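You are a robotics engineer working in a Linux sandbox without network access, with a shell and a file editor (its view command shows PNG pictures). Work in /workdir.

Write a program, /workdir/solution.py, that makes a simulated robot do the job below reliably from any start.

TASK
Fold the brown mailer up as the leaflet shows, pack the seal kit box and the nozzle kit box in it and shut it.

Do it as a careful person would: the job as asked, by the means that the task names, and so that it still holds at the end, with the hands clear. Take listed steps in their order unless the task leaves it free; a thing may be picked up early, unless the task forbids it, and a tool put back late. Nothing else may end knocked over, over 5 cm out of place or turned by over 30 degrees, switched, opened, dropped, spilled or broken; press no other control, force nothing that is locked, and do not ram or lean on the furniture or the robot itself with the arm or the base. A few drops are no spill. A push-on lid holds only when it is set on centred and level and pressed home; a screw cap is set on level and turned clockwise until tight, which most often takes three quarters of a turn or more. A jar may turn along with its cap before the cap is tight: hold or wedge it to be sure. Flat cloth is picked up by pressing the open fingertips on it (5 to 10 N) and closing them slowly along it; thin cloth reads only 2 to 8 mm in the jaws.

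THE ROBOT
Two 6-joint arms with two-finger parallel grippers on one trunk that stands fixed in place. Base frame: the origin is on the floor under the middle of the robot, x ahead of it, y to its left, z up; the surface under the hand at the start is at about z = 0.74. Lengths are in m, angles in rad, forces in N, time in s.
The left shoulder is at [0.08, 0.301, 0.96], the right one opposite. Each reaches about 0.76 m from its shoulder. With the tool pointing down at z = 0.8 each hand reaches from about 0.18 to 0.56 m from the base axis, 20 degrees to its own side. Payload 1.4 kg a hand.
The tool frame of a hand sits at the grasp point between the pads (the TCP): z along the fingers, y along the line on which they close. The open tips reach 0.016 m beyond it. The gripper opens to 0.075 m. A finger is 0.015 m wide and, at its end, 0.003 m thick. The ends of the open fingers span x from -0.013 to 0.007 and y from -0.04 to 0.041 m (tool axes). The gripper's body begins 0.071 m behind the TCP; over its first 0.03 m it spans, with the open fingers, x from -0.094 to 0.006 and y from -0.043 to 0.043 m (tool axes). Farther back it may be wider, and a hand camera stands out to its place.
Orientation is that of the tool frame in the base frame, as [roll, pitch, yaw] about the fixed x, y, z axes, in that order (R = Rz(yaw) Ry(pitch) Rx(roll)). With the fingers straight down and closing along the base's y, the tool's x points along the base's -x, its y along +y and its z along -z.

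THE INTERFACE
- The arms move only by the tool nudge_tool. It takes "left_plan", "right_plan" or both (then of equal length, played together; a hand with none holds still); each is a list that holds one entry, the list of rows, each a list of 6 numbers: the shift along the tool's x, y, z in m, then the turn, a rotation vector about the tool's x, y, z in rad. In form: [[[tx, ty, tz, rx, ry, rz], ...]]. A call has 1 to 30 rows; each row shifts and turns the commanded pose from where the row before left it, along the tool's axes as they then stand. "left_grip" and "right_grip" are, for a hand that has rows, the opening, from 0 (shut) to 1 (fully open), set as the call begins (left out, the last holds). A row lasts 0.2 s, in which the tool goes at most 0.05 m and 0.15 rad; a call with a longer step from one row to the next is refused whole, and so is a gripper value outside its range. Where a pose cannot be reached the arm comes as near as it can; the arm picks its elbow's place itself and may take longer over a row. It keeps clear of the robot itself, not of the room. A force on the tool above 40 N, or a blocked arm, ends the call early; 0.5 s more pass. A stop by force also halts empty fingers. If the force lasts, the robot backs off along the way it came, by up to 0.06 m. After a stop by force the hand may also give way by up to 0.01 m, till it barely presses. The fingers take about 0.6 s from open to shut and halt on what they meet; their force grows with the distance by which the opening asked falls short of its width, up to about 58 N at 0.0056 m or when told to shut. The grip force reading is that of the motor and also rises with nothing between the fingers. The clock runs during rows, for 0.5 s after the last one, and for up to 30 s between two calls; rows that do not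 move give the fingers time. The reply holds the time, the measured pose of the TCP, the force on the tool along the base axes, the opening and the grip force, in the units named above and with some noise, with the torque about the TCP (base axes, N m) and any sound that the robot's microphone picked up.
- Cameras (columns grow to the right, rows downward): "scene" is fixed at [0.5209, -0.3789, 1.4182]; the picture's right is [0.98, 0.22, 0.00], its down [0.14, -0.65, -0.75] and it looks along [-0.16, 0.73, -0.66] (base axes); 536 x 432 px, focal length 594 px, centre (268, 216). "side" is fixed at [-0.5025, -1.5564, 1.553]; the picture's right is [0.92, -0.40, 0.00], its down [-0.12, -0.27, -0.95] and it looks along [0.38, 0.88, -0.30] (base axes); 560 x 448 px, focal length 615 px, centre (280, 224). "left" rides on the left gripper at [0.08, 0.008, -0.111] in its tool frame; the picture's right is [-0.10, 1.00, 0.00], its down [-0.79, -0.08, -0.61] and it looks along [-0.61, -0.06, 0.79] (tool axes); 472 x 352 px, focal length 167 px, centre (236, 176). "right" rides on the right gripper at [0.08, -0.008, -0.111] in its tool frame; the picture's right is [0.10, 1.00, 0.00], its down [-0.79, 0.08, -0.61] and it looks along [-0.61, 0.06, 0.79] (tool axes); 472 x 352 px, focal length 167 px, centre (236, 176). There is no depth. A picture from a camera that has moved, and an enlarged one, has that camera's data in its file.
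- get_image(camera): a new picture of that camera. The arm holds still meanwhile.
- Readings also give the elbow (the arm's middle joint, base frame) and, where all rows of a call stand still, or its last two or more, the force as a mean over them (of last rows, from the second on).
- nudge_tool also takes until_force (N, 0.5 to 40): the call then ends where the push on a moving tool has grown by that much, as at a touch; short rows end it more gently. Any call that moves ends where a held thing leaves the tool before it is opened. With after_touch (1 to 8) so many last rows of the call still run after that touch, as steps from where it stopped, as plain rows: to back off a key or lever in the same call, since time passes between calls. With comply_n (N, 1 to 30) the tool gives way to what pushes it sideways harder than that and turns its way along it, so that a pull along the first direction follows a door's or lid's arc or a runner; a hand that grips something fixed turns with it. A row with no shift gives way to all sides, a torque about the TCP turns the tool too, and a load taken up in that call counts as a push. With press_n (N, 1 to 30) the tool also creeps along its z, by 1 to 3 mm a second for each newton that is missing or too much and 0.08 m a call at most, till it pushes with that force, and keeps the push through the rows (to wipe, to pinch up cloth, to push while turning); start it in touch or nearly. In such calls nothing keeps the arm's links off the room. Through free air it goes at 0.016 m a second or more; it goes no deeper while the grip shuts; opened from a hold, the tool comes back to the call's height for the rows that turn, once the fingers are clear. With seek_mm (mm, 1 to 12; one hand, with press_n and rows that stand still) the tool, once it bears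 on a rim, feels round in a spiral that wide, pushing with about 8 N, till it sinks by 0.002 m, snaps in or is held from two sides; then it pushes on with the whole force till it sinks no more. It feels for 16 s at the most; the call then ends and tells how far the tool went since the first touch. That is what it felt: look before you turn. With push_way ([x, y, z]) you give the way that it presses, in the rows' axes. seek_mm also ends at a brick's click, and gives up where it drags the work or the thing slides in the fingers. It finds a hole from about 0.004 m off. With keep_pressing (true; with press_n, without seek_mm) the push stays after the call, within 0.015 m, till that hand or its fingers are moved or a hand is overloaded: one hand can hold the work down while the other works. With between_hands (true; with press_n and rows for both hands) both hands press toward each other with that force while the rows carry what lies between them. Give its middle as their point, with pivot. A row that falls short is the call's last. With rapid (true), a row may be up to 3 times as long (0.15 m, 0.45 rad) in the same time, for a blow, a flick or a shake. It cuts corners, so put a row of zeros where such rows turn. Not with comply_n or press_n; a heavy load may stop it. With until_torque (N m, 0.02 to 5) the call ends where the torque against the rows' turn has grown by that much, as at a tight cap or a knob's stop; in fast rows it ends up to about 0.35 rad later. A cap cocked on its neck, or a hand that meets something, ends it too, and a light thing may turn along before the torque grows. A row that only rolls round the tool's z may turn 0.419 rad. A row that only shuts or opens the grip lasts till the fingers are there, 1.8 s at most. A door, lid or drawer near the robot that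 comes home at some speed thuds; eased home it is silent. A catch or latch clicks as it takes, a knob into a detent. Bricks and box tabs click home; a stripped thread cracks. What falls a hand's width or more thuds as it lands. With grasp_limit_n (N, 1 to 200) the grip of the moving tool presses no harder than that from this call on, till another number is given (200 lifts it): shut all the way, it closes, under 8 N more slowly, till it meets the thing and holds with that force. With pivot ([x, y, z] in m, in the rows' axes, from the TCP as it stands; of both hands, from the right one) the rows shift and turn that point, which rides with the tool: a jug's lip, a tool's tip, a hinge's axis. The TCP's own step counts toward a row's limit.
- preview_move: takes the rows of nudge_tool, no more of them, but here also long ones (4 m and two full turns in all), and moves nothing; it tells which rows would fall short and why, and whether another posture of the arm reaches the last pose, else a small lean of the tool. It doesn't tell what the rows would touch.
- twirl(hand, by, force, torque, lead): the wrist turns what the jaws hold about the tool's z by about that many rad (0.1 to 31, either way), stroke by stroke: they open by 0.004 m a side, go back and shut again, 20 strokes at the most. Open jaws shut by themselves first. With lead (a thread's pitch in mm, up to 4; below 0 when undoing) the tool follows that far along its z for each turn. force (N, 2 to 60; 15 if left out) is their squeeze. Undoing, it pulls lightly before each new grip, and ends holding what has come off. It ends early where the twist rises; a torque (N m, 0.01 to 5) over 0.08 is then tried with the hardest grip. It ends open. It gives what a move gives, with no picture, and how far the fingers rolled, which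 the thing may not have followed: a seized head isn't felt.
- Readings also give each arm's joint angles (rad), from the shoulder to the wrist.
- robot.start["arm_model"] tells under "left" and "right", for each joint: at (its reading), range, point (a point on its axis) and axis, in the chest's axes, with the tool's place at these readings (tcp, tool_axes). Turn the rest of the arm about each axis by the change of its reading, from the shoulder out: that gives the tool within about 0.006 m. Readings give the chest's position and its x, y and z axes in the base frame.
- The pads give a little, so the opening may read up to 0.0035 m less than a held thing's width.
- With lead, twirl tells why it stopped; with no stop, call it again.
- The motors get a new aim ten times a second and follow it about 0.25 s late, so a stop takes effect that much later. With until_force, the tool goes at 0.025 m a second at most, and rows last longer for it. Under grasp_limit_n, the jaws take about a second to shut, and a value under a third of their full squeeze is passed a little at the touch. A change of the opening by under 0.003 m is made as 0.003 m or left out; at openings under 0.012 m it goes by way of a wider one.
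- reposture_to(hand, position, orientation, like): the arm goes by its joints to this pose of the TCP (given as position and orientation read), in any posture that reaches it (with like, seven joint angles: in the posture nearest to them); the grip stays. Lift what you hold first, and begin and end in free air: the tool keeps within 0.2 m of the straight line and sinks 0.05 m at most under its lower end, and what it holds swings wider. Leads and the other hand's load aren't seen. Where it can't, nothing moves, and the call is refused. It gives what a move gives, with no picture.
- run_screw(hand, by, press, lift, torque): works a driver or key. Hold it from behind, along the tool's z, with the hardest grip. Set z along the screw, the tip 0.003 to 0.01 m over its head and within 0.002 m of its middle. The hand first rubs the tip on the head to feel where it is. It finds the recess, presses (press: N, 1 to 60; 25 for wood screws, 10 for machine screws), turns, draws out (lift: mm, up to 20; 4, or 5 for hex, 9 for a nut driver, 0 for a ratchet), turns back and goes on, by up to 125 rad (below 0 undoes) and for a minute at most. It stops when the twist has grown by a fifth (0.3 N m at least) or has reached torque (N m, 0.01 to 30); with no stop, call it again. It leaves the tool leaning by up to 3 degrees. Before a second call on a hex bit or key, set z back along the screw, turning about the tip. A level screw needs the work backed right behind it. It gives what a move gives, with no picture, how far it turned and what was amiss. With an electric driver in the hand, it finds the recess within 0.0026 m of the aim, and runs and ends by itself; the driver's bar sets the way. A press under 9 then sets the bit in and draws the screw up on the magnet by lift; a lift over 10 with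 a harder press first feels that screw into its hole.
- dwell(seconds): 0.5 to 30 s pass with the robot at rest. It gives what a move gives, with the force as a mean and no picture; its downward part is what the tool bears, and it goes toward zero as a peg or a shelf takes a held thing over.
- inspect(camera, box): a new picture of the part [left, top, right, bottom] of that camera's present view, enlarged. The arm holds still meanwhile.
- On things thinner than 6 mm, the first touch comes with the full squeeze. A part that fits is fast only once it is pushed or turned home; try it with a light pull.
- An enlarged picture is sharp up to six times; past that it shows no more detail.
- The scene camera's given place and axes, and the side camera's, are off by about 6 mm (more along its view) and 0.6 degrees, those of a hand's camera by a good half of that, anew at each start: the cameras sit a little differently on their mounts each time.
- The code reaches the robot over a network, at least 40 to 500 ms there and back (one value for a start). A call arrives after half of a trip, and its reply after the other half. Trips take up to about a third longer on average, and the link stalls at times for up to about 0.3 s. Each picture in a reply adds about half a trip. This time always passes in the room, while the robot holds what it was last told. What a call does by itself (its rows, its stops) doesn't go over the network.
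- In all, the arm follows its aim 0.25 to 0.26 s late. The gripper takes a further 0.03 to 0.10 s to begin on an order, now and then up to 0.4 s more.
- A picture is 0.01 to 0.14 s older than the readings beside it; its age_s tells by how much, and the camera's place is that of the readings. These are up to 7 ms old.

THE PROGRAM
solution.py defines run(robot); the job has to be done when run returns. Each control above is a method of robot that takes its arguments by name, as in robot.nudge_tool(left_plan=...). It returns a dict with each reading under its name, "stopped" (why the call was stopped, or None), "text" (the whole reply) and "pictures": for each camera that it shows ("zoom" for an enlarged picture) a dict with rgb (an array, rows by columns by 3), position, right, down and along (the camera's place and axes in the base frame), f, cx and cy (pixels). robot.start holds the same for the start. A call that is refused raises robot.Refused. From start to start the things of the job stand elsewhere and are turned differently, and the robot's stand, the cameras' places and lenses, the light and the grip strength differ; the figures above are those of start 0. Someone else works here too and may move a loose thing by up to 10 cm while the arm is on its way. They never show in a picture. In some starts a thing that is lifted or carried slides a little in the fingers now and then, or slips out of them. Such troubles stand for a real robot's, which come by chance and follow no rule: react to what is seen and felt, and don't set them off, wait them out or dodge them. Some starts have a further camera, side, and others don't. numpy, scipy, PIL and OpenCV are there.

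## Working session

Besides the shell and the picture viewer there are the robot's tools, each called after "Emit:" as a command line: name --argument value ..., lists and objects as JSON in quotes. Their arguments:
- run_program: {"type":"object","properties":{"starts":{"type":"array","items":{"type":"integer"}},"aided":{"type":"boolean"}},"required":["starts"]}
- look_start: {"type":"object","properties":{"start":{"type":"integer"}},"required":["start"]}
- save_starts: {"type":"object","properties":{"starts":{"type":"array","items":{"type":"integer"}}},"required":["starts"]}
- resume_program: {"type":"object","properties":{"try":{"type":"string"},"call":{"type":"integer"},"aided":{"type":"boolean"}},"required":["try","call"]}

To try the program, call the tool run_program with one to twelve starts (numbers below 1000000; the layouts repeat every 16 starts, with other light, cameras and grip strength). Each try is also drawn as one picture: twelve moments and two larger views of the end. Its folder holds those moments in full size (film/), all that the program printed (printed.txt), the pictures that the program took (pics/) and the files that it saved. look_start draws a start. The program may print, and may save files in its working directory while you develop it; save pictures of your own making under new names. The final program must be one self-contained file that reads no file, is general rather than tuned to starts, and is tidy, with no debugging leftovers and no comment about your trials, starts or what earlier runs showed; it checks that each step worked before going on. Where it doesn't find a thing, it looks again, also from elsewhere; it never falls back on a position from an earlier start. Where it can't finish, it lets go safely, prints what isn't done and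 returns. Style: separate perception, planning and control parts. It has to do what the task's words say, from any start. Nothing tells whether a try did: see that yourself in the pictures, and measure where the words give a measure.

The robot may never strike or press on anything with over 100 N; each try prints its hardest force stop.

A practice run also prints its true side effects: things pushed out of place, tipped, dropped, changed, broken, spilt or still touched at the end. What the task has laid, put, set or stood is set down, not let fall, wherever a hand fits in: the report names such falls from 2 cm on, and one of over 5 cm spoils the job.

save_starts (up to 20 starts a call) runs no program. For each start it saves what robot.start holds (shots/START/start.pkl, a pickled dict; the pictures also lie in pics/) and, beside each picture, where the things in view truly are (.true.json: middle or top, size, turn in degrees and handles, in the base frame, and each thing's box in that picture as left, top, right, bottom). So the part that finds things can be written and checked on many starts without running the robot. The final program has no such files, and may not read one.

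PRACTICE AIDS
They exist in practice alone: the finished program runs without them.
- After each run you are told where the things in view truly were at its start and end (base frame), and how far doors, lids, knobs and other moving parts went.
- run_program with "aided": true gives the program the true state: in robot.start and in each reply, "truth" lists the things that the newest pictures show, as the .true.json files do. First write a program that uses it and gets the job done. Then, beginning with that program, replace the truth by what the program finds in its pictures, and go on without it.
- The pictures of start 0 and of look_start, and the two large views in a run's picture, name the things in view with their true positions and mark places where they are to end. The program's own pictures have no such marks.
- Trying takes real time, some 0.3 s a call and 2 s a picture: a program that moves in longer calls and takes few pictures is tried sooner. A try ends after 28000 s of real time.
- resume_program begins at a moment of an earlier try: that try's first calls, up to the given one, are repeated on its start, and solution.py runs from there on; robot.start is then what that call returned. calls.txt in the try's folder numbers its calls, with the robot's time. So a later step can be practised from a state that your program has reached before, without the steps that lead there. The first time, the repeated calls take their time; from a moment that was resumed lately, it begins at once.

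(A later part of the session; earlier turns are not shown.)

```bash
cd /workdir; cat p/f_plan.py
```

```text
# ======================================================================================
# Planning: what is where, and clear ways for the arms
# ======================================================================================

class Ground:
    """A map of the table's plane: where the table is, and how high whatever stands round the work place may be."""
    CELL = 10
    CELLS = map_cells(CELL)

    def __init__(self, heights, table):
        self.heights, self.table = heights, table
        self.tops = np.full(heights.shape, -1000.0)
        for cells, drop in ((1, 0), (2, 15), (3, 40)):
            spread = cv2.dilate(heights, cv2.getStructuringElement(cv2.MORPH_ELLIPSE, (2 * cells + 1,) * 2))
            self.tops = np.maximum(self.tops, np.where(spread > 0, TABLE_Z + spread - drop, -1000))

    @classmethod
    def within(cls, points, margin=0.0):
        """The cells within the hull of these points."""
        sides = ConvexHull(points[:, :2]).equations
        return (cls.CELLS @ sides[:, :2].T + sides[:, 2] <= margin).all(-1)

    @classmethod
    def around(cls, bare):
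        """Only the bare table and the gap between it and the robot are free. The broader a thing, the higher it may be."""
        regions, _ = ndimage.label(bare)
        bare = regions == np.bincount(regions[bare]).argmax()
        table = cls.within(cls.CELLS[bare], -cls.CELL)
        gap = cls.within(np.vstack([cls.CELLS[bare], block((-200, -560), (TRUNK_FRONT + 60, 560))])) & ~table
        gap &= ndimage.binary_propagation(cls.CELLS[..., 0] < TRUNK_FRONT, mask=gap & ~bare) | bare
        depth = ndimage.distance_transform_edt(~(bare | gap)) * cls.CELL
        return cls(np.where(depth > 0, np.clip(3.5 * (depth - cls.CELL), 30, 290), 0), table | bare)

    @lru_cache(8)
    def with_blocks(self, blocks):
        """The map with these things on it, each given by its corners."""
        heights = self.heights
        for corners in map(np.array, blocks):
            heights = np.maximum(heights, self.within(corners) * (corners[:, 2].max() - TABLE_Z))
        return Ground(heights, self.table)

    @cached_property
    def room(self):
        """How far each cell is from the nearest thing."""
        return (ndimage.distance_transform_edt(self.heights == 0) - ndimage.distance_transform_edt(self.heights > 0) - .5) * self.CELL

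    @cached_property
    def support(self):
        """How far each cell is within the table's edge."""
        return (ndimage.distance_transform_edt(self.table) - ndimage.distance_transform_edt(~self.table)) * self.CELL

    def at(self, values, points):
        cells = np.rint((points[..., :2] - self.CELLS[0, 0]) / self.CELL).astype(int)
        return values.ravel()[np.ravel_multi_index((cells[..., 0], cells[..., 1]), values.shape, "clip")]

    def clearance(self, points):
        return (points[..., 2] - self.at(self.tops, points)).min(-1)


def blocks(*things):
    """Things, each given by points on it, as a key for the map that has them on it."""
    return tuple(tuple(map(tuple, points[ConvexHull(points).vertices].round())) for points in things)


@dataclass
class Scene:
    """The mailer's pose and crease angles, the kit boxes that are not yet in it, and the bare surroundings."""
    mailer: np.ndarray
    angles: dict
    bare: Ground
    kits: list = field(default_factory=list)

    @property
    def ground(self):
        return self.bare.with_blocks(blocks(*(kit.outline for kit in self.kits)))

    def points(self):
        return apply(self.mailer, card_points(self.angles))

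    def without(self, kit):
        return replace(self, kits=[other for other in self.kits if other is not kit])


def above_trunk(points):
    return np.maximum(points[..., 0] - TRUNK_FRONT, points[..., 2] - TRUNK_TOP).min(-1) - 20


def room_clearance(parts, ground):
    """Room left between an arm and the table, the things on it and the robot's own trunk, columns and mast."""
    fingers, palm, wrist, forearm = parts_points(parts[:2]), *(parts_points([part]) for part in parts[2:])
    every, hand = np.concatenate([fingers, palm, wrist, forearm], -2), np.concatenate([fingers, palm], -2)
    return np.min([above_trunk(every),
                   np.hypot(hand[..., 0] - SHOULDER["left"][0], np.abs(hand[..., 1]) - SHOULDER["left"][1]).min(-1) - 95,
                   np.hypot(every[..., 0], every[..., 1]).min(-1) - 70,
                   every[..., fingers.shape[-2]:, 2].min(-1) - TABLE_Z - 4, ground.clearance(every)], 0)


def arm_gap(parts, other):
    """Room left between an arm and the points of the other one, beyond what the robot insists on."""
    hand, arm = other
    return np.min([parts_distance(parts[:2], hand) - 12, parts_distance(parts[2:3], hand) - 22, parts_distance(parts[3:], hand) - 32,
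                   parts_distance(parts[:3], arm) - 32, parts_distance(parts[3:], arm) - 50], 0)


class Router:
    """Finds ways through free air for one arm while everything else stands still."""
    ROOM = 12

    def __init__(self, hand, opening, scene, other_arm, load=None):
        self.hand, self.opening, self.ground, self.other_arm = hand, opening, scene.ground, other_arm
        self.card, self.load = scene.points(), load
        self.random = np.random.default_rng(0)

    def clearance(self, q, stride=3):
        parts = arm_parts(self.hand, q, self.opening)
        room = [parts_distance(parts, self.card[::stride]) - BOARD / 2, room_clearance(parts, self.ground) + 8,
                arm_gap(parts, self.other_arm) + 8, place_of(parts[2][1])[..., 2] - TABLE_Z,
                np.where(joint_margin(q) > .05, np.inf, -100)]
        if self.load:
            solid, grip = self.load
            places = parts[2][1] @ grip
            points = apply(places, solid.points)
            room += [solid.distance(places, self.card[::stride]), self.ground.clearance(points),
                     points[..., 2].min(-1) - TABLE_Z]
        return np.min(room, 0)

    def way_out(self, q, bends=2):
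        """Corner points of the way from a tight place into free air that keeps the most room, in few straight pieces."""
        tool, steps = forward(self.hand, q), np.arange(0, 160, 6.0)
        here = self.clearance(q[None], 1)[0]
        if here > self.ROOM + 3:
            return [q]
        ways = vec(*[(0, 0, -1)] + [way for way in itertools.product((0, 1, -1), (0, 1, -1), (-3, -1.2, -.3)) if any(way[:2])])
        ways = np.vstack([unit(ways) @ tool[:3, :3].T, Z])
        paths = solve(self.hand, pose(ways[:, None] * steps[:, None]) @ tool)
        room = np.array([self.clearance(path, 1) for path in paths])
        least = np.minimum.accumulate(np.c_[room[:, 1], room[:, 1:]], 1)
        score = np.minimum(least - here, 2) - .004 * steps - .1 * np.linalg.norm(ways - ways[0], axis=1)[:, None]
        usable = least > min(here - 1.5, 3)
        done = usable & (room > self.ROOM + 3)
        if done.any():
            return [q, paths.reshape(-1, 6)[np.where(done, score, -np.inf).argmax()]]
        usable[:, :2] = False
        if not bends or not usable.any():
            raise Trouble(f"the {self.hand} hand has no clear way in or out")
        return [q] + self.way_out(paths.reshape(-1, 6)[np.where(usable, score + room + .05 * steps, -np.inf).argmax()], bends - 1)

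    @staticmethod
    def line(a, b):
        return np.linspace(a, b, int(np.abs((b - a) * (5, 5, 4, 3, 2.5, 1.2)).sum() * 6) + 2)

    def free(self, a, b):
        return self.clearance(self.line(a, b)).min() > self.ROOM

    def connect(self, start, goal):
        """Corner points of a way between two postures, found by growing a tree from each."""
        if self.free(start, goal):
            return [start, goal]
        trees = [[(start, None)], [(goal, None)]]
        for attempt in range(1200):
            aim = start + self.random.random() * (goal - start) + self.random.normal(0, .25 + attempt / 1500, 6)
            ends = []
            for tree in trees[::1 if attempt % 2 else -1]:
                near = min(tree, key=lambda node: np.abs(node[0] - aim).sum())
                line = self.line(near[0], aim)
                reached = np.argmin(np.r_[self.clearance(line)[1:] > self.ROOM, False])
                if not reached:
                    break
                tree.append((line[reached], near))
                ends.append(line[reached])
                aim = ends[0]
            if len(ends) == 2 and np.allclose(*ends):
                return self.shorten(self.branch(trees[0][-1])[::-1] + self.branch(trees[1][-1])[1:])
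        raise Trouble(f"the {self.hand} arm has no clear way")

    @staticmethod
    def branch(node):
        return [node[0]] + (Router.branch(node[1]) if node[1] else [])

    def shorten(self, corners):
        for _ in range(3):
            points = [p for a, b in zip(corners, corners[1:]) for p in np.linspace(a, b, 3, endpoint=False)] + corners[-1:]
            corners, at = points[:1], 0
            while at < len(points) - 1:
                at = next((k for k in range(len(points) - 1, at + 1, -1) if self.free(points[at], points[k])), at + 1)
                corners.append(points[at])
        return corners

    def route(self, start, goal):
        """Hand poses for the way through free air, and for the way in to the goal."""
        leave, arrive = self.way_out(start), self.way_out(goal)[::-1]
        corners = self.connect(leave[-1], arrive[0])
        through = leave + [q for a, b in zip(corners, corners[1:]) for q in self.line(a, b)[1:]]
        return forward(self.hand, np.array(through)), forward(self.hand, np.array(arrive))


# ======================================================================================
# Planning: choosing among ways to make a stroke
# ======================================================================================

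@dataclass
class Strokes:
    """Candidates for one stroke of a hand, in the mailer's frame. Axis 0 counts candidates, axis 1 stations.

    `states` are the crease angles at each station. The fingertips may touch the panels in `touched`,
    and the whole fingers those in `held`.
    """
    tools: np.ndarray
    openings: np.ndarray
    states: list
    cost: np.ndarray
    touched: tuple = ()
    held: tuple = ()
    notes: dict = field(default_factory=dict)

    def __post_init__(self):
        self.openings = np.broadcast_to(self.openings, self.tools.shape[:2]).astype(float)
        self.cost = np.broadcast_to(self.cost, len(self.tools)).astype(float)

    def __len__(self):
        return len(self.tools)

    def __getitem__(self, which):
        return replace(self, tools=self.tools[which], openings=self.openings[which], cost=self.cost[which],
                       notes={name: values[which] for name, values in self.notes.items()})

    def keep(self, room, least, enough, weight):
        """Drops the candidates with too little room and charges the others for what they lack."""
        return replace(self, cost=self.cost + weight * (1 - np.minimum(room / enough, 1)) ** 2)[room >= least]

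    def __add__(self, other):
        def both(a, b):
            return np.concatenate([a, b])
        return replace(self, tools=both(self.tools, other.tools), openings=both(self.openings, other.openings),
                       cost=both(self.cost, other.cost), notes={name: both(self.notes[name], other.notes[name]) for name in self.notes})

    def best(self, count):
        return self[np.argsort(self.cost)[:count]]

    def thinned(self, count):
        """So many of the candidates: most of the cheap ones and fewer of the dear."""
        if len(self) <= count:
            return self
        shuffled = np.random.default_rng(0).permutation(len(self))
        share = np.linspace(0, 1, count) ** 2
        return self[shuffled[np.argsort(self.cost[shuffled], kind="stable")][np.arange(count) + (share * (len(self) - count)).astype(int)]]


def clear_of_card(strokes):
    """The candidates whose hand touches the card only where it should."""
    room = np.full(len(strokes), np.inf)
    for station in np.argsort(-np.abs(np.arange(len(strokes.states)) - len(strokes.states) / 2)):
        alive = np.flatnonzero(room >= 1)
        state = strokes.states[station]
        others = [name for name in PANELS if name not in strokes.touched + strokes.held]
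        apart_from, touched, everything = card_points(state, others), card_points(state, strokes.touched), card_points(state)[::3]
        for some in np.array_split(alive, len(alive) // 200 + 1) if len(alive) else ():
            tools = strokes.tools[some, station]
            fingers = finger_parts(tools, strokes.openings[some, station])
            tips = cKDTree(np.vstack([place_of(places) for _, places in fingers]))
            near = np.vstack([apart_from[tips.query(apart_from, distance_upper_bound=125)[0] < 125],
                              touched[tips.query(touched)[0] > 18]])
            room[some] = np.min([room[some], parts_distance(fingers, near) - BOARD / 2,
                                 (PALM.distance(tools, everything) - BOARD / 2) * .6 - 1], 0)
    return strokes.keep(room, 1, 8, 3)


def within_reach(strokes, hand, mailer):
    margin = joint_margin(solve(hand, mailer @ strokes.tools)).min(1)
    return strokes.keep(margin, .08, .3, 1.5)


def clear_of_room(strokes, hand, scene):
    parts = arm_parts(hand, solve(hand, scene.mailer @ strokes.tools), strokes.openings)
    return strokes.keep(room_clearance(parts, scene.ground).min(1), 0, 15, 1.5)


def arm_clear_of_card(strokes, hand, scene):
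    room = np.full(len(strokes), np.inf)
    for station, state in enumerate(strokes.states):
        parts = arm_parts(hand, solve(hand, scene.mailer @ strokes.tools[:, station]), 0.0)
        room = np.minimum(room, parts_distance(parts[3:], apply(scene.mailer, card_points(state)[::7])))
    return strokes.keep(room, 8, 20, 1)


def feasible(strokes, hand, scene):
    """The candidates that this arm can make, cheapest first."""
    strokes = clear_of_room(within_reach(strokes, hand, scene.mailer).thinned(300), hand, scene)
    return arm_clear_of_card(strokes, hand, scene).best(300)


def rough_cost(strokes, hand, places, ground):
    """A quick guess at what the cheapest candidate costs with the mailer at each of these places."""
    strokes, costs = strokes.thinned(70), []
    stations = np.unique(np.linspace(0, len(strokes.states) - 1, 5).round().astype(int))
    marks = vec((-94, -43, -87), (-94, 43, -87), (102, 0, -120), (-44, 0, -211), (-75, 0, -260))
    for some in np.array_split(places, len(places) // 200 + 1):
        tools = some[:, None, None] @ strokes.tools[:, stations]
        margin, points = joint_margin(solve(hand, tools)).min(-1), apply(tools, marks)
        room = np.minimum(ground.clearance(points), above_trunk(points)).min(-1)
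        cost = strokes.cost + 1.5 * (1 - np.minimum(margin / .3, 1)) ** 2
        costs.append(np.where((margin > .1) & (room > 5), cost, np.inf).min(1, initial=np.inf))
    return np.concatenate(costs)


def swept_points(strokes, hand, mailer, until=None):
    """Points on the arm through the stations of the first candidate."""
    parts = arm_parts(hand, solve(hand, mailer @ strokes.tools[0, :until]), strokes.openings[0, :until])
    return arm_points(parts)


def clear_of_arm(strokes, hand, mailer, other_arm):
    parts = arm_parts(hand, solve(hand, mailer @ strokes.tools[:, 0]), strokes.openings[:, 0])
    return strokes.keep(arm_gap(parts, other_arm), 0, 20, 1.5)


@dataclass
class Choice:
    """The hand and the candidate for a step, and the candidate with which the other hand holds the card."""
    hand: str
    stroke: Strokes
    hold: Strokes = None

    @property
    def cost(self):
        return self.stroke.cost[0] + (self.hold.cost[0] if self.hold else 0)

    @property
    def notes(self):
        return {name: values[0] for name, values in self.stroke.notes.items()}


def cheapest(choices):
    return min((choice for choice in choices if choice.stroke), key=lambda choice: choice.cost, default=None)


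@dataclass
class Step:
    """One step of the job, planned for the shape that the mailer has at `angles`.

    Each kind of step gives its candidates (`strokes`), the angles that it should leave (`outcome`),
    and whether the scene shows that it is `done`.
    """
    angles: dict = field(default=None, kw_only=True)
    HELD_UNTIL = None       # the station from which on the other hand need not hold the card
    SHOWS = True            # whether pictures can tell that the step is still to be made

    def holds(self, states):
        """Candidates for the other hand, if it has to hold the card meanwhile."""
        return None

    def outcome(self):
        return {}

    @cached_property
    def options(self):
        strokes = self.strokes()
        holds = self.holds(strokes.states)
        return clear_of_card(strokes.thinned(6000)), holds and clear_of_card(holds)

    def rate(self, places, scene):
        return np.min([rough_cost(self.options[0], hand, places, scene.ground) for hand in HANDS], 0)

    def choose(self, scene):
        """The cheapest way to make the step, if there is one."""
        (strokes, holds), choices = self.options, []
        for hand in HANDS:
            options = feasible(strokes, hand, scene)
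            if holds is None or not options:
                choices += [Choice(hand, options[:1])] if options else []
                continue
            holders = feasible(holds, OTHER[hand], scene).thinned(120)
            for number in np.unique(np.geomspace(1, len(options), 12).astype(int) - 1) if holders else ():
                option = options[number:number + 1]
                if all(option.cost[0] + holders.cost[0] < choice.cost for choice in choices):
                    swept = swept_points(option, hand, scene.mailer, self.HELD_UNTIL)
                    hold = clear_of_arm(holders, OTHER[hand], scene.mailer, swept).best(1)
                    choices += [Choice(hand, option, hold)] if hold else []
        return cheapest(choices)


# ======================================================================================
# Planning: where to look from
# ======================================================================================

def in_sight(cameras, points):
    """The share of these points that a hand's camera sees past its own fingers."""
    local = apply(inverse(cameras), points)
    across, down = np.moveaxis(local[..., :2] / np.maximum(local[..., 2:], 1), -1, 0)
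    return ((np.abs(across) < 1.3) & (down > -1) & (down < np.where(np.abs(across) > .95, .6, -.14))).mean(-1)


def free_poses(hand, low, high, most_lean, count):
    """Hand poses of all sorts within a box that the arm reaches easily."""
    random, (axes, _) = np.random.default_rng(0), attitudes(most_lean)
    tools = pose(random.uniform(low, high, (count, 3)), random.choice(axes, count))
    return tools[joint_margin(solve(hand, tools)) > .16]


def survey_poses(hand, mount, router, blank, count):
    """Poses, as unlike each other as can be, from which a hand's camera sees much of the flat blank."""
    outline = apply(blank, OUTLINES[1:].reshape(-1, 3)[::3])
    middle = (outline.mean(0) * 2 + (380, 0, TABLE_Z)) / 3
    tools = free_poses(hand, (250, middle[1] - 230, TABLE_Z + 75), middle + (170, 230, 190), 50, 12000)
    tools = tools[np.argsort(-in_sight(tools @ mount, outline) + np.linalg.norm(place_of(tools) - middle, axis=1) / 1500)[:len(tools) // 5]]
    tools = tools[router.clearance(solve(hand, tools)) > 23]
    if len(tools) < count:
        raise Trouble(f"the {hand} hand cannot look at the blank")
    q, chosen = solve(hand, tools) * (2.5, 1.5, 1.2, 1.2, 1.2, .7), [0]
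    while len(chosen) < count:
        chosen.append(np.linalg.norm(q[:, None] - q[chosen], axis=-1).min(1).argmax())
    return tools[sorted(chosen, key=lambda number: q[number, 5])]


def lookout(hand, mount, router, target, watcher):
    """A pose at its own side from which a hand's camera sees these points without hiding them from the watcher."""
    side, middle = -MIRROR[hand], (target.min(0) + target.max(0)) / 2
    tools = free_poses(hand, (210, middle[1] + side * 440 - 110, TABLE_Z + 110), (480, middle[1] + side * 440 + 110, TABLE_Z + 240), 40, 12000)
    eyes = place_of(tools @ mount) - middle
    cost = (6 * (1 - in_sight(tools @ mount, target[::len(target) // 30 + 1])) + ((np.linalg.norm(eyes, axis=1) - 480) / 120) ** 2 +
            ((np.degrees(np.arcsin(unit(eyes)[:, 2])) - 36) / 14) ** 2 + 2 * (1 + tools[:, 2, 2]) + (solve(hand, tools)[:, 5] / 2) ** 2)
    tools, cost = tools[np.argsort(cost)[:250]], np.sort(cost)[:250]
    q, target = solve(hand, tools), target[::len(target) // 60 + 1]
    sight_lines = np.linspace(target, target + 520 * unit(watcher - target), 14).reshape(-1, 3)
    cost += np.where(router.clearance(q) > 23, 0, np.inf) + 4 * (parts_distance(arm_parts(hand, q, FULL_OPENING), sight_lines) < 12)
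    if not np.isfinite(cost).any():
        raise Trouble(f"the {hand} arm has no place to wait")
    return tools[cost.argmin()]
```

```bash
cd /workdir; sed -n 1,330p p/g_strokes.py
```

```text
# ======================================================================================
# Planning: holding and moving the mailer
# ======================================================================================

UPRIGHT = 95        # a wall is stood up a little past the vertical


@lru_cache
def attitudes(most_lean=60):
    """Hand orientations all round, leaning up to so far from straight down, with their leans."""
    rows = [(lean, toward, roll) for lean in np.arange(0, most_lean + 1, 10.0)
            for toward in np.linspace(0, 360, max(1, round(28 * sin(lean))), endpoint=False) for roll in range(0, 360, 15)]
    lean, toward, roll = np.array(rows).T
    return turn(heading(toward + 90), lean) @ turn(Z, roll) @ TOOL_DOWN, lean


def pins(spots, states, most_lean=40):
    """Ways to press on something with the shut fingertips. Each spot is a point, with a cost for pressing there."""
    axes, lean = (values[::2] for values in attitudes(most_lean))
    spot, which = (values.astype(int) for values in grid(range(len(spots)), range(len(axes))))
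    spots, axes = vec(*spots)[spot], axes[which]
    corner = -np.clip(axes[:, 2, :3] * 8, -1, 1) * (TIP_HALF_WIDTH, TIP_THICKNESS, 0)
    tools = pose(spots[:, :3], axes) @ pose(-corner)
    return Strokes(np.repeat(tools[:, None], len(states), 1), 0, states, spots[:, 3] + (lean[which] / 45) ** 2,
                   touched=("floor",) + tuple(f"{side} {name}" for side in SIDES for name in ("outer", "top", "inner")), notes={"at": corner})


def edge_grasps(notes, y, outward):
    """Hand poses that take a panel of the flat blank by its faces, over an edge that runs along x."""
    across = np.multiply.outer(notes["flip"], X)
    inward = np.broadcast_to(-outward * Y, across.shape)
    axes = np.stack([across, np.cross(inward, across), inward], -1)
    return pose(np.multiply.outer(notes["x"], X) + (0, y, BOARD / 2), axes) @ turn(Y, notes["pitch"])


def wall_pinches(states):
    """Ways to hold the mailer still by its front wall."""
    notes = dict(zip(("x", "flip", "pitch"), grid((-58, -45, -28, 28, 45, 58), (1, -1), range(-45, 46, 15))))
    tools = panel_poses({"front": 90})["front"] @ edge_grasps(notes, 24 - LID_Y, -1)
    return Strokes(np.repeat(tools[:, None], len(states), 1), 22, states, (notes["pitch"] / 45) ** 2, held=("front",))


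@dataclass
class Lead(Step):
    """One hand takes the mailer by its raised front wall and leads it through places, given in its present frame."""
    places: np.ndarray
    name = "moving the mailer"

    def states(self):
        return [{**self.angles, "place": place} for place in self.places]

    def strokes(self):
        notes = dict(zip(("x", "flip", "pitch"), grid((-50, -28, 28, 50), (1, -1), (-30, -15, 0, 15, 30))))
        states = [{**state, "front": np.clip(state["front"], 80, 90)} for state in self.states()]
        states = states[:1] + states + [{**states[-1], "front": UPRIGHT}] * 2
        tools = np.stack([panel_poses(state)["front"] @ edge_grasps(notes, 24 - LID_Y, -1) for state in states], 1)
        tools[:, [0, -1]] = tools[:, [0, -1]] @ pose(-40 * Z)
        return Strokes(tools, 26, states, (notes["pitch"] / 35) ** 2 + (notes["x"] / 100) ** 2, held=("front",), notes=notes)

    def outcome(self):
        return {"front": 87}


@dataclass
class Rock(Lead):
    """The mailer is tipped onto one side, which bends that side's crease against the table, so a finger fits under it."""
    side: str
    places: np.ndarray = field(init=False)
    TILTS = np.array([0, 1, 2, 3, 4, 3, 2, 1, 0]) * 13.5

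    def __post_init__(self):
        edge = vec(SIDES[self.side] * OUTER_X, 0, 0)
        self.name = f"raising the {self.side} side wall"
        self.places = pose(edge + np.outer(np.minimum(self.TILTS / 5, 3), Z)) @ turn(Y, SIDES[self.side] * self.TILTS) @ pose(-edge)

    def states(self):
        return [{**state, self.side + " outer": max(tilt, state[self.side + " outer"])} for state, tilt in zip(super().states(), self.TILTS)]

    def outcome(self):
        return {"front": 87, self.side + " outer": 15}

    def done(self, scene):
        return scene.angles[self.side + " outer"] > 8


# ======================================================================================
# Planning: the strokes that fold the card
# ======================================================================================

def sprung_back(bend):
    """The angle at which a crease comes to rest after being held at this one."""
    return .65 * max(bend - 12, 0)


@dataclass
class Roll(Step):
    """One hand raises a flap: a finger pins the card behind the crease while the other carries the edge round.

    The hand leans over and back several times, and takes the edge higher up on its finger each time.
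    """
    flap: str
    length: float           # from the crease to the edge that is pushed
    spots: tuple            # places along the crease
    lean: float
    END = 140

    @property
    def name(self):
        return f"raising the {self.flap} flap"

    @property
    def rest(self):
        return max(self.angles[self.flap], 0)

    def raised(self, angle):
        return replace(self, angles={**self.angles, self.flap: angle})

    @property
    def behind(self):
        """How far behind the crease the card is pinned."""
        return min(FULL_OPENING - 4.5 - self.length * cos(max(self.rest - 12, 0)), 20)

    def carried(self, lean):
        """The angle to which the flap is carried if its edge does not slide on the finger."""
        return min(self.END, lean + np.degrees(np.arcsin(min(1, sin(self.rest) + self.behind / self.length * sin(lean)))))

    def opening(self, lean, angle):
        return max(self.behind * cos(lean) + self.length * cos(angle - lean), BOARD)

    def tool(self, notes, lean, opening, height=0.0):
        """The hand's pose, and the point of it that pins the card."""
        panel = PANELS[self.flap]
        spot, flip, pitch = (np.asarray(notes[name]) for name in ("spot", "flip", "pitch"))
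        across = np.multiply.outer(flip, panel.axis)
        upright = pose(axes=np.stack([across, np.cross(-Z, across), np.broadcast_to(-Z, across.shape)], -1))
        pin = np.stack([TIP_HALF_WIDTH * np.sign(pitch), -np.sign(upright[..., :3, 1] @ panel.out) * opening / 2, 0 * flip], -1)
        on_card = panel.pivot - self.behind * panel.out + np.multiply.outer(spot, np.abs(panel.axis)) + (BOARD / 2 + height) * Z
        return pose(on_card) @ turn(panel.axis, lean) @ upright @ turn(Y, -pitch) @ pose(-pin), pin

    def strokes(self):
        notes = dict(zip(("spot", "flip", "pitch"), grid(self.spots, (1, -1), np.arange(-40, 46, 5))))
        lean, rest = self.lean, sprung_back(self.END)
        last = self.raised(rest / 2)
        stations = [(self, 0, FULL_OPENING, 30, self.rest), (self, -3, FULL_OPENING, 0, self.rest),
                    (self, lean, self.opening(lean, lean), 0, lean), (last, 0, FULL_OPENING, 0, last.rest),
                    (last, lean, last.opening(lean, self.END), 0, self.END), (last, lean / 2, FULL_OPENING, 5, rest)]
        return Strokes(np.stack([station[0].tool(notes, *station[1:4])[0] for station in stations], 1),
                       [station[2] for station in stations], [self.raised(station[4]).angles for station in stations],
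                       (notes["pitch"] / 35) ** 2, held=(PANELS[self.flap].parent, self.flap), notes=notes)

    def outcome(self):
        return {self.flap: sprung_back(self.END)}

    def done(self, scene):
        return max(scene.angles[self.flap], scene.angles["back"] if self.flap == "tuck" else 0) > 58


@dataclass
class Hoist(Step):
    """One hand takes the raised tuck flap, draws the lid and the back wall up by it and bows the wall over."""
    name = "raising the back wall"
    DEPTH = 30
    FARTHEST = 8            # the station at which the crease is left to set

    def stations(self, lean):
        """Angles of back wall, lid and tuck flap, and the force across the lid."""
        way = [(self.angles["back"], 0, lean, 0), (15, 6, lean, 1), (35, 7, lean, 1.2), (55, 7, lean, 1.3), (75, 7, lean / 2, 1.4),
               (95, 6, 0, 1.6), (114, 5, 5, 1.8), (130, 5, 15, 1.9), (146, 5, 28, 2), (115, 2, 12, .8), (88, 0, 0, 0)]
        return [(back, lid, 90 + lean - back - lid, force) for back, lid, lean, force in way]

    def state(self, station):
        return {**self.angles, **dict(zip(("back", "lid", "tuck"), station))}

    def tool(self, notes, station):
        return panel_poses(self.state(station))["tuck"] @ edge_grasps(notes, TUCK_END - self.DEPTH, 1)

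    @staticmethod
    def force(station):
        return apply(turn(X, station[0] + station[1]), (0, .5, station[3]))

    def leaning(self, lean):
        notes = dict(zip(("x", "flip", "pitch"), grid((-30, 0, 30), (1, -1), (-30, -15, 0, 15, 30))))
        notes["lean"] = np.full(len(notes["x"]), float(lean))
        stations = self.stations(lean)
        stations = stations[:1] + stations + stations[-1:]
        tools = np.stack([self.tool(notes, station) for station in stations], 1)
        tools[:, [0, -1]] = tools[:, [0, -1]] @ pose(-(self.DEPTH + 10) * Z)
        return Strokes(tools, [56, 56] + [BOARD] * (len(stations) - 3) + [30], [self.state(station) for station in stations],
                       (notes["pitch"] / 30) ** 2 + (notes["x"] / 40) ** 2 + (lean / 30) ** 2, held=("tuck",), notes=notes)

    def strokes(self):
        return self.leaning(0) + self.leaning(12) + self.leaning(-10)

    def holds(self, states):
        return pins([(s * x, y, BOARD, (x - 130) / 20 - y / 100) for s in (1, -1) for x in (130, 138) for y in (-32, -18)], states[6:10])

    def outcome(self):
        return {"back": 82, "lid": 0, "tuck": 0}

    def done(self, scene):
        return scene.angles["back"] > 58


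def crease_moment(flap, angle, rest):
    """What it takes to hold a crease at this angle, in N mm."""
    panel = PANELS[flap]
    length = np.ptp(panel.outline[np.abs((panel.outline - panel.hinge) @ panel.outward) < 2] @ panel.axis[:2])
    return .022 * length * max(0, angle - max(rest, sprung_back(angle)))


def shank(pad, back):
    """Points along the edges of the lower part of the fingers; pad and back scale a finger's thickness along y."""
    return np.vstack([along_edges([(x0, y * TIP_THICKNESS, 0), (x1, y * 7.5, -31), (x2, y * 16, -63)], 3.5, False)
                      for x0, x1, x2 in ((6.3, 6.3, 6.3), (-6, -31, -63)) for y in (pad, back)])


def from_behind(flap, place, axes, spot, points, gap=0.0):
    """Poses with these axes at which the points just touch the outer face of a panel, their origin behind `spot`."""
    axes = pose(axes=inverse(place) @ axes)
    points = points @ axes[..., :3, :3].swapaxes(-1, -2)
    depth = np.where(PANELS[flap].covers(points[..., :2] + spot[..., None, :]), points[..., 2], 0).max(-1)
    return place @ pose(np.concatenate([spot, -(depth + gap)[..., None]], -1), axes)


@dataclass
class Sweep(Step):
    """The shut fingers push a flap round its crease from behind while the other hand holds the card down.

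    Each kind of flap has its `spots`, the points of the flat blank at which the fingertips may push.
    """
    flap: str
    END, BEYOND, PRESS = 140, 10, 0         # the bend that is planned for, how far past it the hand aims, the last push

    @property
    def name(self):
        return f"folding the {self.flap}"

    @property
    def side(self):
        return SIDES[self.flap.split()[0]]

    def state(self, angle):
        return {**self.angles, self.flap: angle}

    def axes(self, notes, angle):
        crease = panel_poses(self.angles)[self.flap][:3, :3] @ PANELS[self.flap].axis
        return turn(crease, notes["follow"] * (angle - self.angles[self.flap])) @ notes["axes"]

    def tool(self, notes, angle, gap=0.0):
        return from_behind(self.flap, panel_poses(self.state(angle))[self.flap], self.axes(notes, angle), notes["spot"], shank(1, -1), gap)

    def normal(self, angle):
        return panel_poses(self.state(angle))[self.flap][:3, 2]

    def force(self, notes, angle):
        panel = PANELS[self.flap]
        lever = (notes["spot"] - panel.hinge) @ panel.outward
        return crease_moment(self.flap, angle, self.angles[self.flap]) / lever * self.normal(angle)

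    def strokes(self):
        (axes, _), spots = attitudes(), vec(*self.spots())
        which, spot, follow = grid(range(len(axes)), range(len(spots)), (0, .2, .4, .6))
        notes = {"axes": axes[which.astype(int)], "spot": spots[spot.astype(int)], "follow": follow}
        stations = [(self.angles[self.flap], 8)] + [(angle, 0) for angle in np.linspace(self.angles[self.flap], self.END, 5)]
        tips_lead = np.all([self.axes(notes, angle)[:, :3, 2] @ self.normal(angle) > sin(np.interp(angle, (0, 110), (-25, 12)))
                            for angle, _ in stations], 0)
        notes = {name: values[tips_lead] for name, values in notes.items()}
        tools = np.stack([self.tool(notes, *station) for station in stations], 1)
        return Strokes(tools, 0, [self.state(angle) for angle, _ in stations],
                       (1 + tools[:, :, 2, 2]).mean(1) + .2 * spot[tips_lead] + .5 * notes["follow"], held=(self.flap,), notes=notes)

    def outcome(self):
        return {self.flap: 88}

    def done(self, scene):
        return scene.angles[self.flap] > 76


class Crease(Sweep):
    """The front or back wall is pressed far over, so that it will stay upright."""
    END, BEYOND, PRESS, SHOWS = 148, 0, 18, False

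    @property
    def name(self):
        return f"creasing the {self.flap} wall"

    def spots(self):
        return [(x, 104 * PANELS[self.flap].outward[1]) for x in (60, -60, 25, -25)]

    def holds(self, states):
        return pins([(x, y, BOARD, 0) for x in (-140, -130, 130, 140) for y in (-32, -18, 0, 18, 32)], states[1::2])


class Ear(Sweep):
    def spots(self):
        return [(122 * self.side, y * PANELS[PANELS[self.flap].parent].outward[1]) for y in (63, 70)]

    def holds(self, states):
        return pins([(-self.side * x, y, BOARD, x / 200) for x in (35, 55, 70) for y in (-20, -5, 10)], states[1::2])


class Wing(Sweep):
    BEYOND = 16

    def spots(self):
        return [(119 * self.side, 156), (122 * self.side, 166)]

    def holds(self, states):
        return wall_pinches(states[1::2])

    def done(self, scene):
        return scene.angles[self.flap] > 82


@dataclass
class Stand(Step):
    """One hand stands the back wall upright by one of its ears."""
    name = "standing the back wall upright"
    SHOWS = False

    def by_ear(self, side):
        notes = dict(zip(("x", "flip", "pitch"), grid(SIDES[side] * vec(112, 119), (1, -1), range(-60, 61, 5))))
        states = [self.angles] * 2 + [{**self.angles, "back": angle} for angle in ((self.angles["back"] + UPRIGHT) / 2, UPRIGHT, UPRIGHT)]
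        tools = np.stack([panel_poses(state)[side + " back ear"] @ edge_grasps(notes, 91, 1) for state in states], 1)
        tools[:, [0, -1]] = tools[:, [0, -1]] @ pose(-32 * Z)
        return Strokes(tools, (24, 24, BOARD, BOARD, 24), states, (1 + tools[:, :, 2, 2]).mean(1),
                       held=tuple(name for name in PANELS if "ear" in name), notes=notes)

    def strokes(self):
        return self.by_ear("left") + self.by_ear("right")
```

```bash
cd /workdir; sed -n 331,650p p/g_strokes.py
```

```text
    def outcome(self):
        return {"back": 87}

    def done(self, scene):
        return scene.angles["back"] > 83


@dataclass
class Wrap(Step):
    """One finger scoops a side up and rolls its inner wall over; the other backs the outer wall for the pinch."""
    side: str
    HELD_UNTIL = -1

    @property
    def name(self):
        return f"rolling in the {self.side} side wall"

    def stations(self):
        """Angle of the outer wall, fold of the inner wall against it, the hand's lean, and its opening unless that follows."""
        rise = [(outer, 0, lean, 0) for outer, lean in np.linspace((self.angles[self.side + " outer"], 55), (92, 45), 6)]
        return rise + [(92, 15, 45, 25), (91, 35, 45, 55), (90, 55, 45, 75), (90, 74, 45, None), (90, 90, 40, None),
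                       (90, 105, 34, None), (90, 120, 27, None), (90, 135, 18, None), (90, 150, 8, None),
                       (90, 160, 5, None), (90, 167, 3, None), (90, 174, 1, None), (90, 180, 0, None)]

    def state(self, station):
        top = np.interp(station[1], (0, 110, 160, 180), (0, 98, 98, 90))
        return {**self.angles, self.side + " outer": station[0], self.side + " top": top, self.side + " inner": station[1] - top}

    def tool(self, notes, station, gap=0.0):
        """The hand's pose and opening."""
        s, (_, _, lean, opening), flip, flap = SIDES[self.side], station, np.asarray(notes["flip"]), self.side + " inner"
        axes = turn(Y, s * lean) @ turn(Z, 90 * s * flip) @ TOOL_DOWN @ turn(Y, notes["pitch"])
        reach = np.interp(station[1], (120, 150), (199, 214))      # pushed high up, the tab would jam on the floor
        spot = np.stack([np.full(flip.shape, s * reach), notes["y"]], -1)
        finger = shank(0, 1) * np.stack([flip ** 0, flip, flip ** 0], -1)[..., None, :]
        tool = from_behind(flap, panel_poses(self.state(station))[flap], axes, spot, finger, gap)
        if opening is None:
            opening = np.minimum((OUTER_X + BOARD / 2 - s * tool[..., 0, 3]) / cos(lean), FULL_OPENING)
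        return tool @ pose(np.multiply.outer(-flip * opening / 2, Y)), opening + 0 * flip

    def force(self, station):
        outer, fold, _, opening = station
        return turn(PANELS[self.side + " outer"].axis, outer + fold)[:3, 2] * (0 if opening is None else 1.8 if fold else .7)

    def rolled(self, tool, angle):
        """The pinching hand, rolled inward about the wall's top edge. That drags the inner wall down into its slot."""
        edge = vec(SIDES[self.side] * (OUTER_X + BOARD / 2), 0, WALL_HEIGHT + BOARD / 2)
        return pose(edge) @ turn(Y, -SIDES[self.side] * angle) @ pose(-edge) @ tool

    def strokes(self):
        notes = dict(zip(("y", "flip", "pitch"), grid(range(-24, 13, 3), (1, -1), range(-40, 41, 5))))
        stations = self.stations()[::2]
        tools, openings = (np.stack(part, 1) for part in zip(self.tool(notes, stations[0], 7), *(self.tool(notes, station) for station in stations)))
        tools = np.concatenate([pose(35 * SIDES[self.side] * X + 8 * Z) @ tools[:, :1], tools, self.rolled(tools[:, -1:], 10)], 1)
        states = [self.angles] * 2 + [self.state(station) for station in stations + stations[-1:]]
        return Strokes(tools, np.c_[openings[:, 0], openings, openings[:, -1] + 20], states,
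                       (notes["pitch"] / 35) ** 2 + (notes["y"] / 30) ** 2, touched=("floor",),
                       held=tuple(f"{self.side} {name}" for name in ("outer", "top", "inner", "front ear", "back ear")), notes=notes)

    def holds(self, states):
        return wall_pinches(states[2::3])

    def outcome(self):
        return {f"{self.side} {name}": 90 for name in ("outer", "top", "inner", "front ear", "back ear")} | {"front": 90, "back": 90}

    def done(self, scene):
        outer, top, inner = (scene.angles[f"{self.side} {name}"] for name in ("outer", "top", "inner"))
        return outer > 80 and outer + top + inner > 255


@dataclass
class Seat(Step):
    """The fingertips press on a rolled side wall, so that its tab goes all the way into the slot."""
    side: str
    SHOWS = False
    done, outcome = Wrap.done, Wrap.outcome

    @property
    def name(self):
        return f"locking the {self.side} side wall"

    def strokes(self):
        strokes = pins([(SIDES[self.side] * 83, y, 67, abs(y) / 50) for y in (0, -10, 10)], [self.angles] * 2)
        strokes.tools[:, 0] = pose(10 * Z) @ strokes.tools[:, 0]
        return replace(strokes, cost=strokes.cost + 2 * (1 - np.abs(strokes.tools[:, 0, 0, 0])))


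@dataclass
class Tuck(Step):
    """One hand shuts the lid. The back of one finger buckles the tuck flap forward and its tip presses it under.

    The other finger closes in on the lid, and the wedge between them is led down till the flap is inside the front wall.
    The first finger then lets go, and the second presses the lid home.
    """
    name = "shutting the lid"
    REACH = 39              # from the flap's crease to the fingertip
    FLAT = 50               # the hand's lean while the finger lies on the flap's edge

    def stations(self):
        """Angles of the lid and the tuck flap, the hand's lean, the gap behind the lid, and the downward force."""
        lid, tuck, flat = self.angles["lid"], self.angles["tuck"], self.FLAT
        curl = [(lid, tuck, flat, 75, 0), (6, 18, flat, 75, 1.3), (7, 36, flat, 75, 1.8), (8, 55, flat, 75, 2.2), (11, 72, flat - 4, 75, 2.8),
                (14, 88, 28, 40, 3.3), (17, 103, 10, 14, 3.9), (20, 114, -4, 4, 4.5)]
        lower = [(lid, 122, lid - 29, 0, force) for lid, force in ((25, 5), (35, 5), (45, 4.4), (55, 4.2), (63, 4.2))]
        return [station for station in curl if station[1] >= tuck] + lower + [(64, 102, 20, 0, 5.5), (66, 101, 8, 0, 5.5), (78, 96, 0, 0, 6), (92, 88, 0, 0, 7)]

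    def state(self, station):
        wings = {side + " wing": max(self.angles[side + " wing"], 90 if station[0] > 20 else 0) for side in SIDES}
        return {**self.angles, **wings, "lid": station[0], "tuck": station[1]}

    def tool(self, notes, station, lift=0.0):
        """The hand's pose, its opening, and the point of it that bears on the card."""
        lid, tuck, lean, gap, _ = station
        poses, flip = panel_poses(self.state(station)), np.asarray(notes["flip"])
        if lid > 63:
            spot, opening, finger = apply(poses["lid"], (0, TUCK_Y - self.REACH, 0)), np.interp(lid, (64, 66), (56, FULL_OPENING)), 1
        else:
            slope, beyond = max(lean + 9.5 - lid - tuck, 0), TUCK_END - TUCK_Y - self.REACH
            spot = apply(poses["tuck"], (0, TUCK_END - beyond * cos(slope), -beyond * sin(slope))) + TIP_THICKNESS * sin(max(lean, 0)) * Z
            opening, finger = min(apply(inverse(poses["lid"]), spot)[2] / max(cos(lid - lean), .1) + gap, 56), -1
        at = np.stack([TIP_HALF_WIDTH * np.sign(notes["pitch"]), finger * flip * opening / 2, 0 * flip], -1)
        axes = turn(X, lean) @ turn(Z, 90 - 90 * flip) @ TOOL_DOWN @ turn(Y, -notes["pitch"])
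        return pose(spot + np.multiply.outer(notes["x"], X) + lift * Z) @ axes @ pose(-at), opening, at

    def strokes(self):
        notes = dict(zip(("x", "flip", "pitch"), grid((-20, 0, 20), (1, -1), range(-30, 31, 10))))
        stations = self.stations()
        stations = [(stations[0], 14)] + [(station, 0) for station in stations] + [(stations[-1], 20)]
        tools, openings, _ = zip(*(self.tool(notes, *station) for station in stations))
        return Strokes(np.stack(tools, 1), openings, [self.state(station) for station, _ in stations],
                       (notes["pitch"] / 20) ** 2 + (notes["x"] / 30) ** 2, held=("tuck", "lid", "front"), notes=notes)

    def outcome(self):
        return {"lid": 90, "tuck": 90, "left wing": 90, "right wing": 90}

    def done(self, scene):
        return scene.angles["lid"] > 85 and scene.angles["tuck"] > 80


# ======================================================================================
# Planning: packing
# ======================================================================================

@dataclass
class Pack(Step):
    """One hand takes a kit box across its width and lays it in the middle of the mailer, `level` above its floor."""
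    kit: Kit
    level: float

    @property
    def name(self):
        return f"packing the {self.kit.name}"

    def strokes(self):
        """The way down into the mailer and out again. The notes hold each grasp, in the frame of the box."""
        flip, pitch, about = grid((0, 180), range(-50, 51, 5), (0, 180))
        grasps = pose(np.multiply.outer(5 + TIP_HALF_WIDTH * np.abs(sin(pitch)), Z)) @ turn(Z, flip) @ TOOL_DOWN @ turn(Y, pitch)
        placed, width = pose((0, -3, BOARD + self.level), turn(Z, about)) @ grasps, self.kit.size[1]
        over = pose((0, -9, 72 - self.level)) @ placed
        return Strokes(np.stack([over, placed, placed, over], 1), (width, width, width + 8, width + 8), [self.angles] * 4,
                       (pitch / 35) ** 2, touched=("floor",), notes={"grasp": grasps})

    def taking(self, scene):
        """The candidates, each begun with the way down onto the box where it lies."""
        strokes = self.options[0]
        taken = inverse(scene.mailer) @ self.kit.place @ strokes.notes["grasp"]
        return replace(strokes, tools=np.concatenate([np.stack([pose(45 * Z) @ taken, taken], 1), strokes.tools], 1),
                       openings=np.r_[FULL_OPENING, FULL_OPENING, strokes.openings[0]], states=[self.angles] * 6)

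    def takers(self, scene):
        """For each hand, the candidates with a grasp that it can make if the mailer is not in the way."""
        strokes, scene = self.taking(scene), scene.without(self.kit)
        down = replace(strokes, tools=strokes.tools[:, :2], openings=FULL_OPENING, notes={"number": np.arange(len(strokes))})
        kept = {hand: clear_of_room(within_reach(down, hand, scene.mailer), hand, scene) for hand in HANDS}
        return {hand: replace(self.options[0][some.notes["number"]], cost=some.cost) for hand, some in kept.items()}

    def rate(self, places, scene):
        return np.min([rough_cost(strokes, hand, places, scene.ground) for hand, strokes in self.takers(scene).items()], 0)

    def choose(self, scene):
        strokes = clear_of_card(self.taking(scene))
        return cheapest(Choice(hand, feasible(strokes, hand, scene.without(self.kit))[:1]) for hand in HANDS)

    def done(self, scene):
        return self.kit not in scene.kits


@dataclass
class Drag(Step):
    """The fingertips press on a kit box that cannot be taken where it lies, and draw it to a better place."""
    kit: Kit

    @property
    def name(self):
        return f"drawing the {self.kit.name} nearer"

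    def strokes(self):
        return pins([(0, 0, 300, 0)], [self.angles] * 2)

    def rate(self, places, scene):
        return np.zeros(len(places))

    def shifts(self, scene):
        """Shifts along a clear way to a place within easy reach and with room round it, the best first."""
        x, y = grid(*[range(-300, 301, 20)] * 2)
        shifts, ground = np.c_[x, y, 0 * x], scene.without(self.kit).ground.with_blocks(blocks(scene.points()))
        rim = apply(self.kit.place, along_edges(self.kit.corners[[0, 2, 6, 4]], 15))
        ways = rim + np.linspace(0, 1, 12)[:, None, None] * shifts[:, None, None]
        room = np.minimum(ground.at(ground.room, ways), ground.at(ground.support, ways)).min(-1)
        reach = np.min([np.linalg.norm((place_of(self.kit.place) + shifts - SHOULDER[hand])[:, :2], axis=1) for hand in HANDS], 0)
        cost = np.hypot(x, y) / 200 + np.maximum(np.abs(reach - 390) - 90, 0) / 25 + np.maximum(70 - room[:, -1], 0) / 20
        cost[(room.min(1) < min(room[0, 0], 20)) | (np.hypot(x, y) < 30)] = np.inf
        return [(shifts[number], cost[number]) for number in np.argsort(cost)[:40:4] if np.isfinite(cost[number])]

    def choose(self, scene):
        middle = apply(self.kit.place, (0, 0, self.kit.size[2]))
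        for shift, cost in self.shifts(scene):
            lead = np.clip(unit(shift) @ self.kit.place[:3, :3] * 40, *np.outer((-.5, .5), np.subtract(self.kit.size, 26))) * (1, 1, 0)
            presses = pins([(*(middle + self.kit.place[:3, :3] @ lead), cost)], [self.angles] * 6, 80)
            way = np.array([25 * Z, 0 * Z, shift / 3, shift * 2 / 3, shift, shift + 25 * Z])
            strokes = clear_of_card(replace(presses, tools=inverse(scene.mailer) @ pose(way) @ presses.tools))
            choice = cheapest(Choice(hand, feasible(strokes, hand, scene.without(self.kit))[:1]) for hand in HANDS)
            if choice:
                return choice
        return None

    def done(self, scene):
        takers = Pack(self.kit, 0, angles=scene.angles).takers(scene) if self.kit in scene.kits else None
        return not takers or any((strokes.cost < 3).any() for strokes in takers.values())


# ======================================================================================
# Planning: where the mailer lies for each stage of the work
# ======================================================================================

PLACES = on_table(*grid(range(260, 521, 20), range(-280, 381, 20), range(-180, 180, 10)))


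def crowding(places, states, ground):
    """How tight these places are for the card in these shapes: 0 with room to spare, over 1 where it does not fit."""
    points = np.vstack([card_points(state) for state in states])
    points = points[np.unique(np.floor(points / 16), axis=0, return_index=True)[1]]
    low, high = points[points[:, 2] < 45], points[points[:, 2] >= 45]
    low = low[np.unique(np.floor(low[:, :2] / 16), axis=0, return_index=True)[1]]
    pressed, lacks = low[(np.abs(low[:, 0]) < TOP_X) & (low[:, 2] < 2)], []
    for some in np.array_split(places, len(places) // 1000 + 1):
        lying, raised = apply(some, low), apply(some, np.vstack([high, 45 * Z]))
        lacks.append(np.max([(45 - ground.at(ground.room, lying).min(1)) / 30, (-5 - ground.at(ground.support, lying).min(1)) / 45,
                             (25 - ground.at(ground.support, apply(some, pressed)).min(1)) / 25,
                             (15 - ground.clearance(raised)) / 15, (20 - above_trunk(raised)) / 20], 0))
    return np.maximum(np.concatenate(lacks), 0)


def carry_length(a, b):
    distance, angle = apart(a, b)
    return np.hypot(distance, 3 * angle)


def slide(start, goal, count):
    """Evenly spaced places on the straight way between places on the table."""
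    t = np.linspace(0, 1, count)
    x, y = (start[..., k, 3, None] + t * (goal - start)[..., k, 3, None] for k in (0, 1))
    return on_table(x, y, yaw_of(start)[..., None] + t * wrap(yaw_of(goal) - yaw_of(start))[..., None])


def find_slide(scene, goal):
    """Places along a way on which the mailer can be slid to a goal, straight or with one bend; None if there is none."""
    start, shape = scene.mailer, [scene.angles]
    bends = PLACES[np.argsort(carry_length(start, PLACES) + carry_length(PLACES, goal))[:3000]]
    bends = np.concatenate([slide(start, goal, 3)[1:2], bends[crowding(bends, shape, scene.ground) < 1][::6]])
    ways = np.concatenate([slide(start, bends, 8), slide(bends, goal, 8)[:, 1:]], 1)
    tightest = crowding(ways.reshape(-1, 4, 4), shape, scene.ground).reshape(len(ways), -1)
    worst, least = tightest.max(1), tightest[0, [0, -1]].max()
    cost = (carry_length(start, bends) + carry_length(bends, goal)) / 150 + 3 * np.maximum(worst, max(least, .4)) ** 2
    cost[1:] += .3
    return ways[cost.argmin()] if worst[cost.argmin()] <= max(1.15, least + .2) else None


def in_turn(steps, angles):
    """The steps, each planned for the shape that those before it leave."""
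    planned = []
    for step in steps:
        planned.append(replace(step, angles=angles))
        angles = {**angles, **planned[-1].outcome()}
    return planned


def find_place(steps, scene, stay=True):
    """The best place within the mailer's reach at which all of these planned steps can be made, if there is one."""
    places = np.concatenate([scene.mailer[None], PLACES])
    tight = crowding(places, [state for step in steps for state in step.options[0].states[1::2]], scene.ground)
    base = np.where(tight < 1, 2 * tight ** 2 + 1.5 + carry_length(scene.mailer, places) / 200, np.inf)
    base[0] = min(2 * tight[0] ** 2, 2) if stay and tight[0] < 1.5 else np.inf
    rough = base.copy()
    for step in sorted(steps, key=lambda step: len(step.options[0])):
        alive = np.flatnonzero(np.isfinite(rough))
        rough[alive] += step.rate(places[alive], scene) if len(alive) else 0
    best, least, bar, order, shunned = None, np.inf, np.inf, list(steps), np.zeros(len(places))
    for count in range(60):
        number = (rough + shunned).argmin()
        if rough[number] + shunned[number] >= bar or count > 20 and best is not None:
            break
        cost, there = base[number], replace(scene, mailer=places[number])
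        for step in list(order):
            choice = step.choose(there)
            cost += choice.cost if choice else np.inf
            if cost >= least:
                order.sort(key=lambda other: other is not step)
                break
        if cost < least and (number == 0 or find_slide(scene, places[number]) is not None):
            best, least, bar = places[number], cost, (cost + rough[number]) / 2
        shunned += np.exp(-(carry_length(places[number], places) / 45) ** 2)
        shunned[number] = np.inf
    log('   places', (tight < 1).sum(), np.isfinite(rough).sum(), 'tried', count, 'rough', rough.min(), 'best', least, order[0].name)  #D
    return best
```

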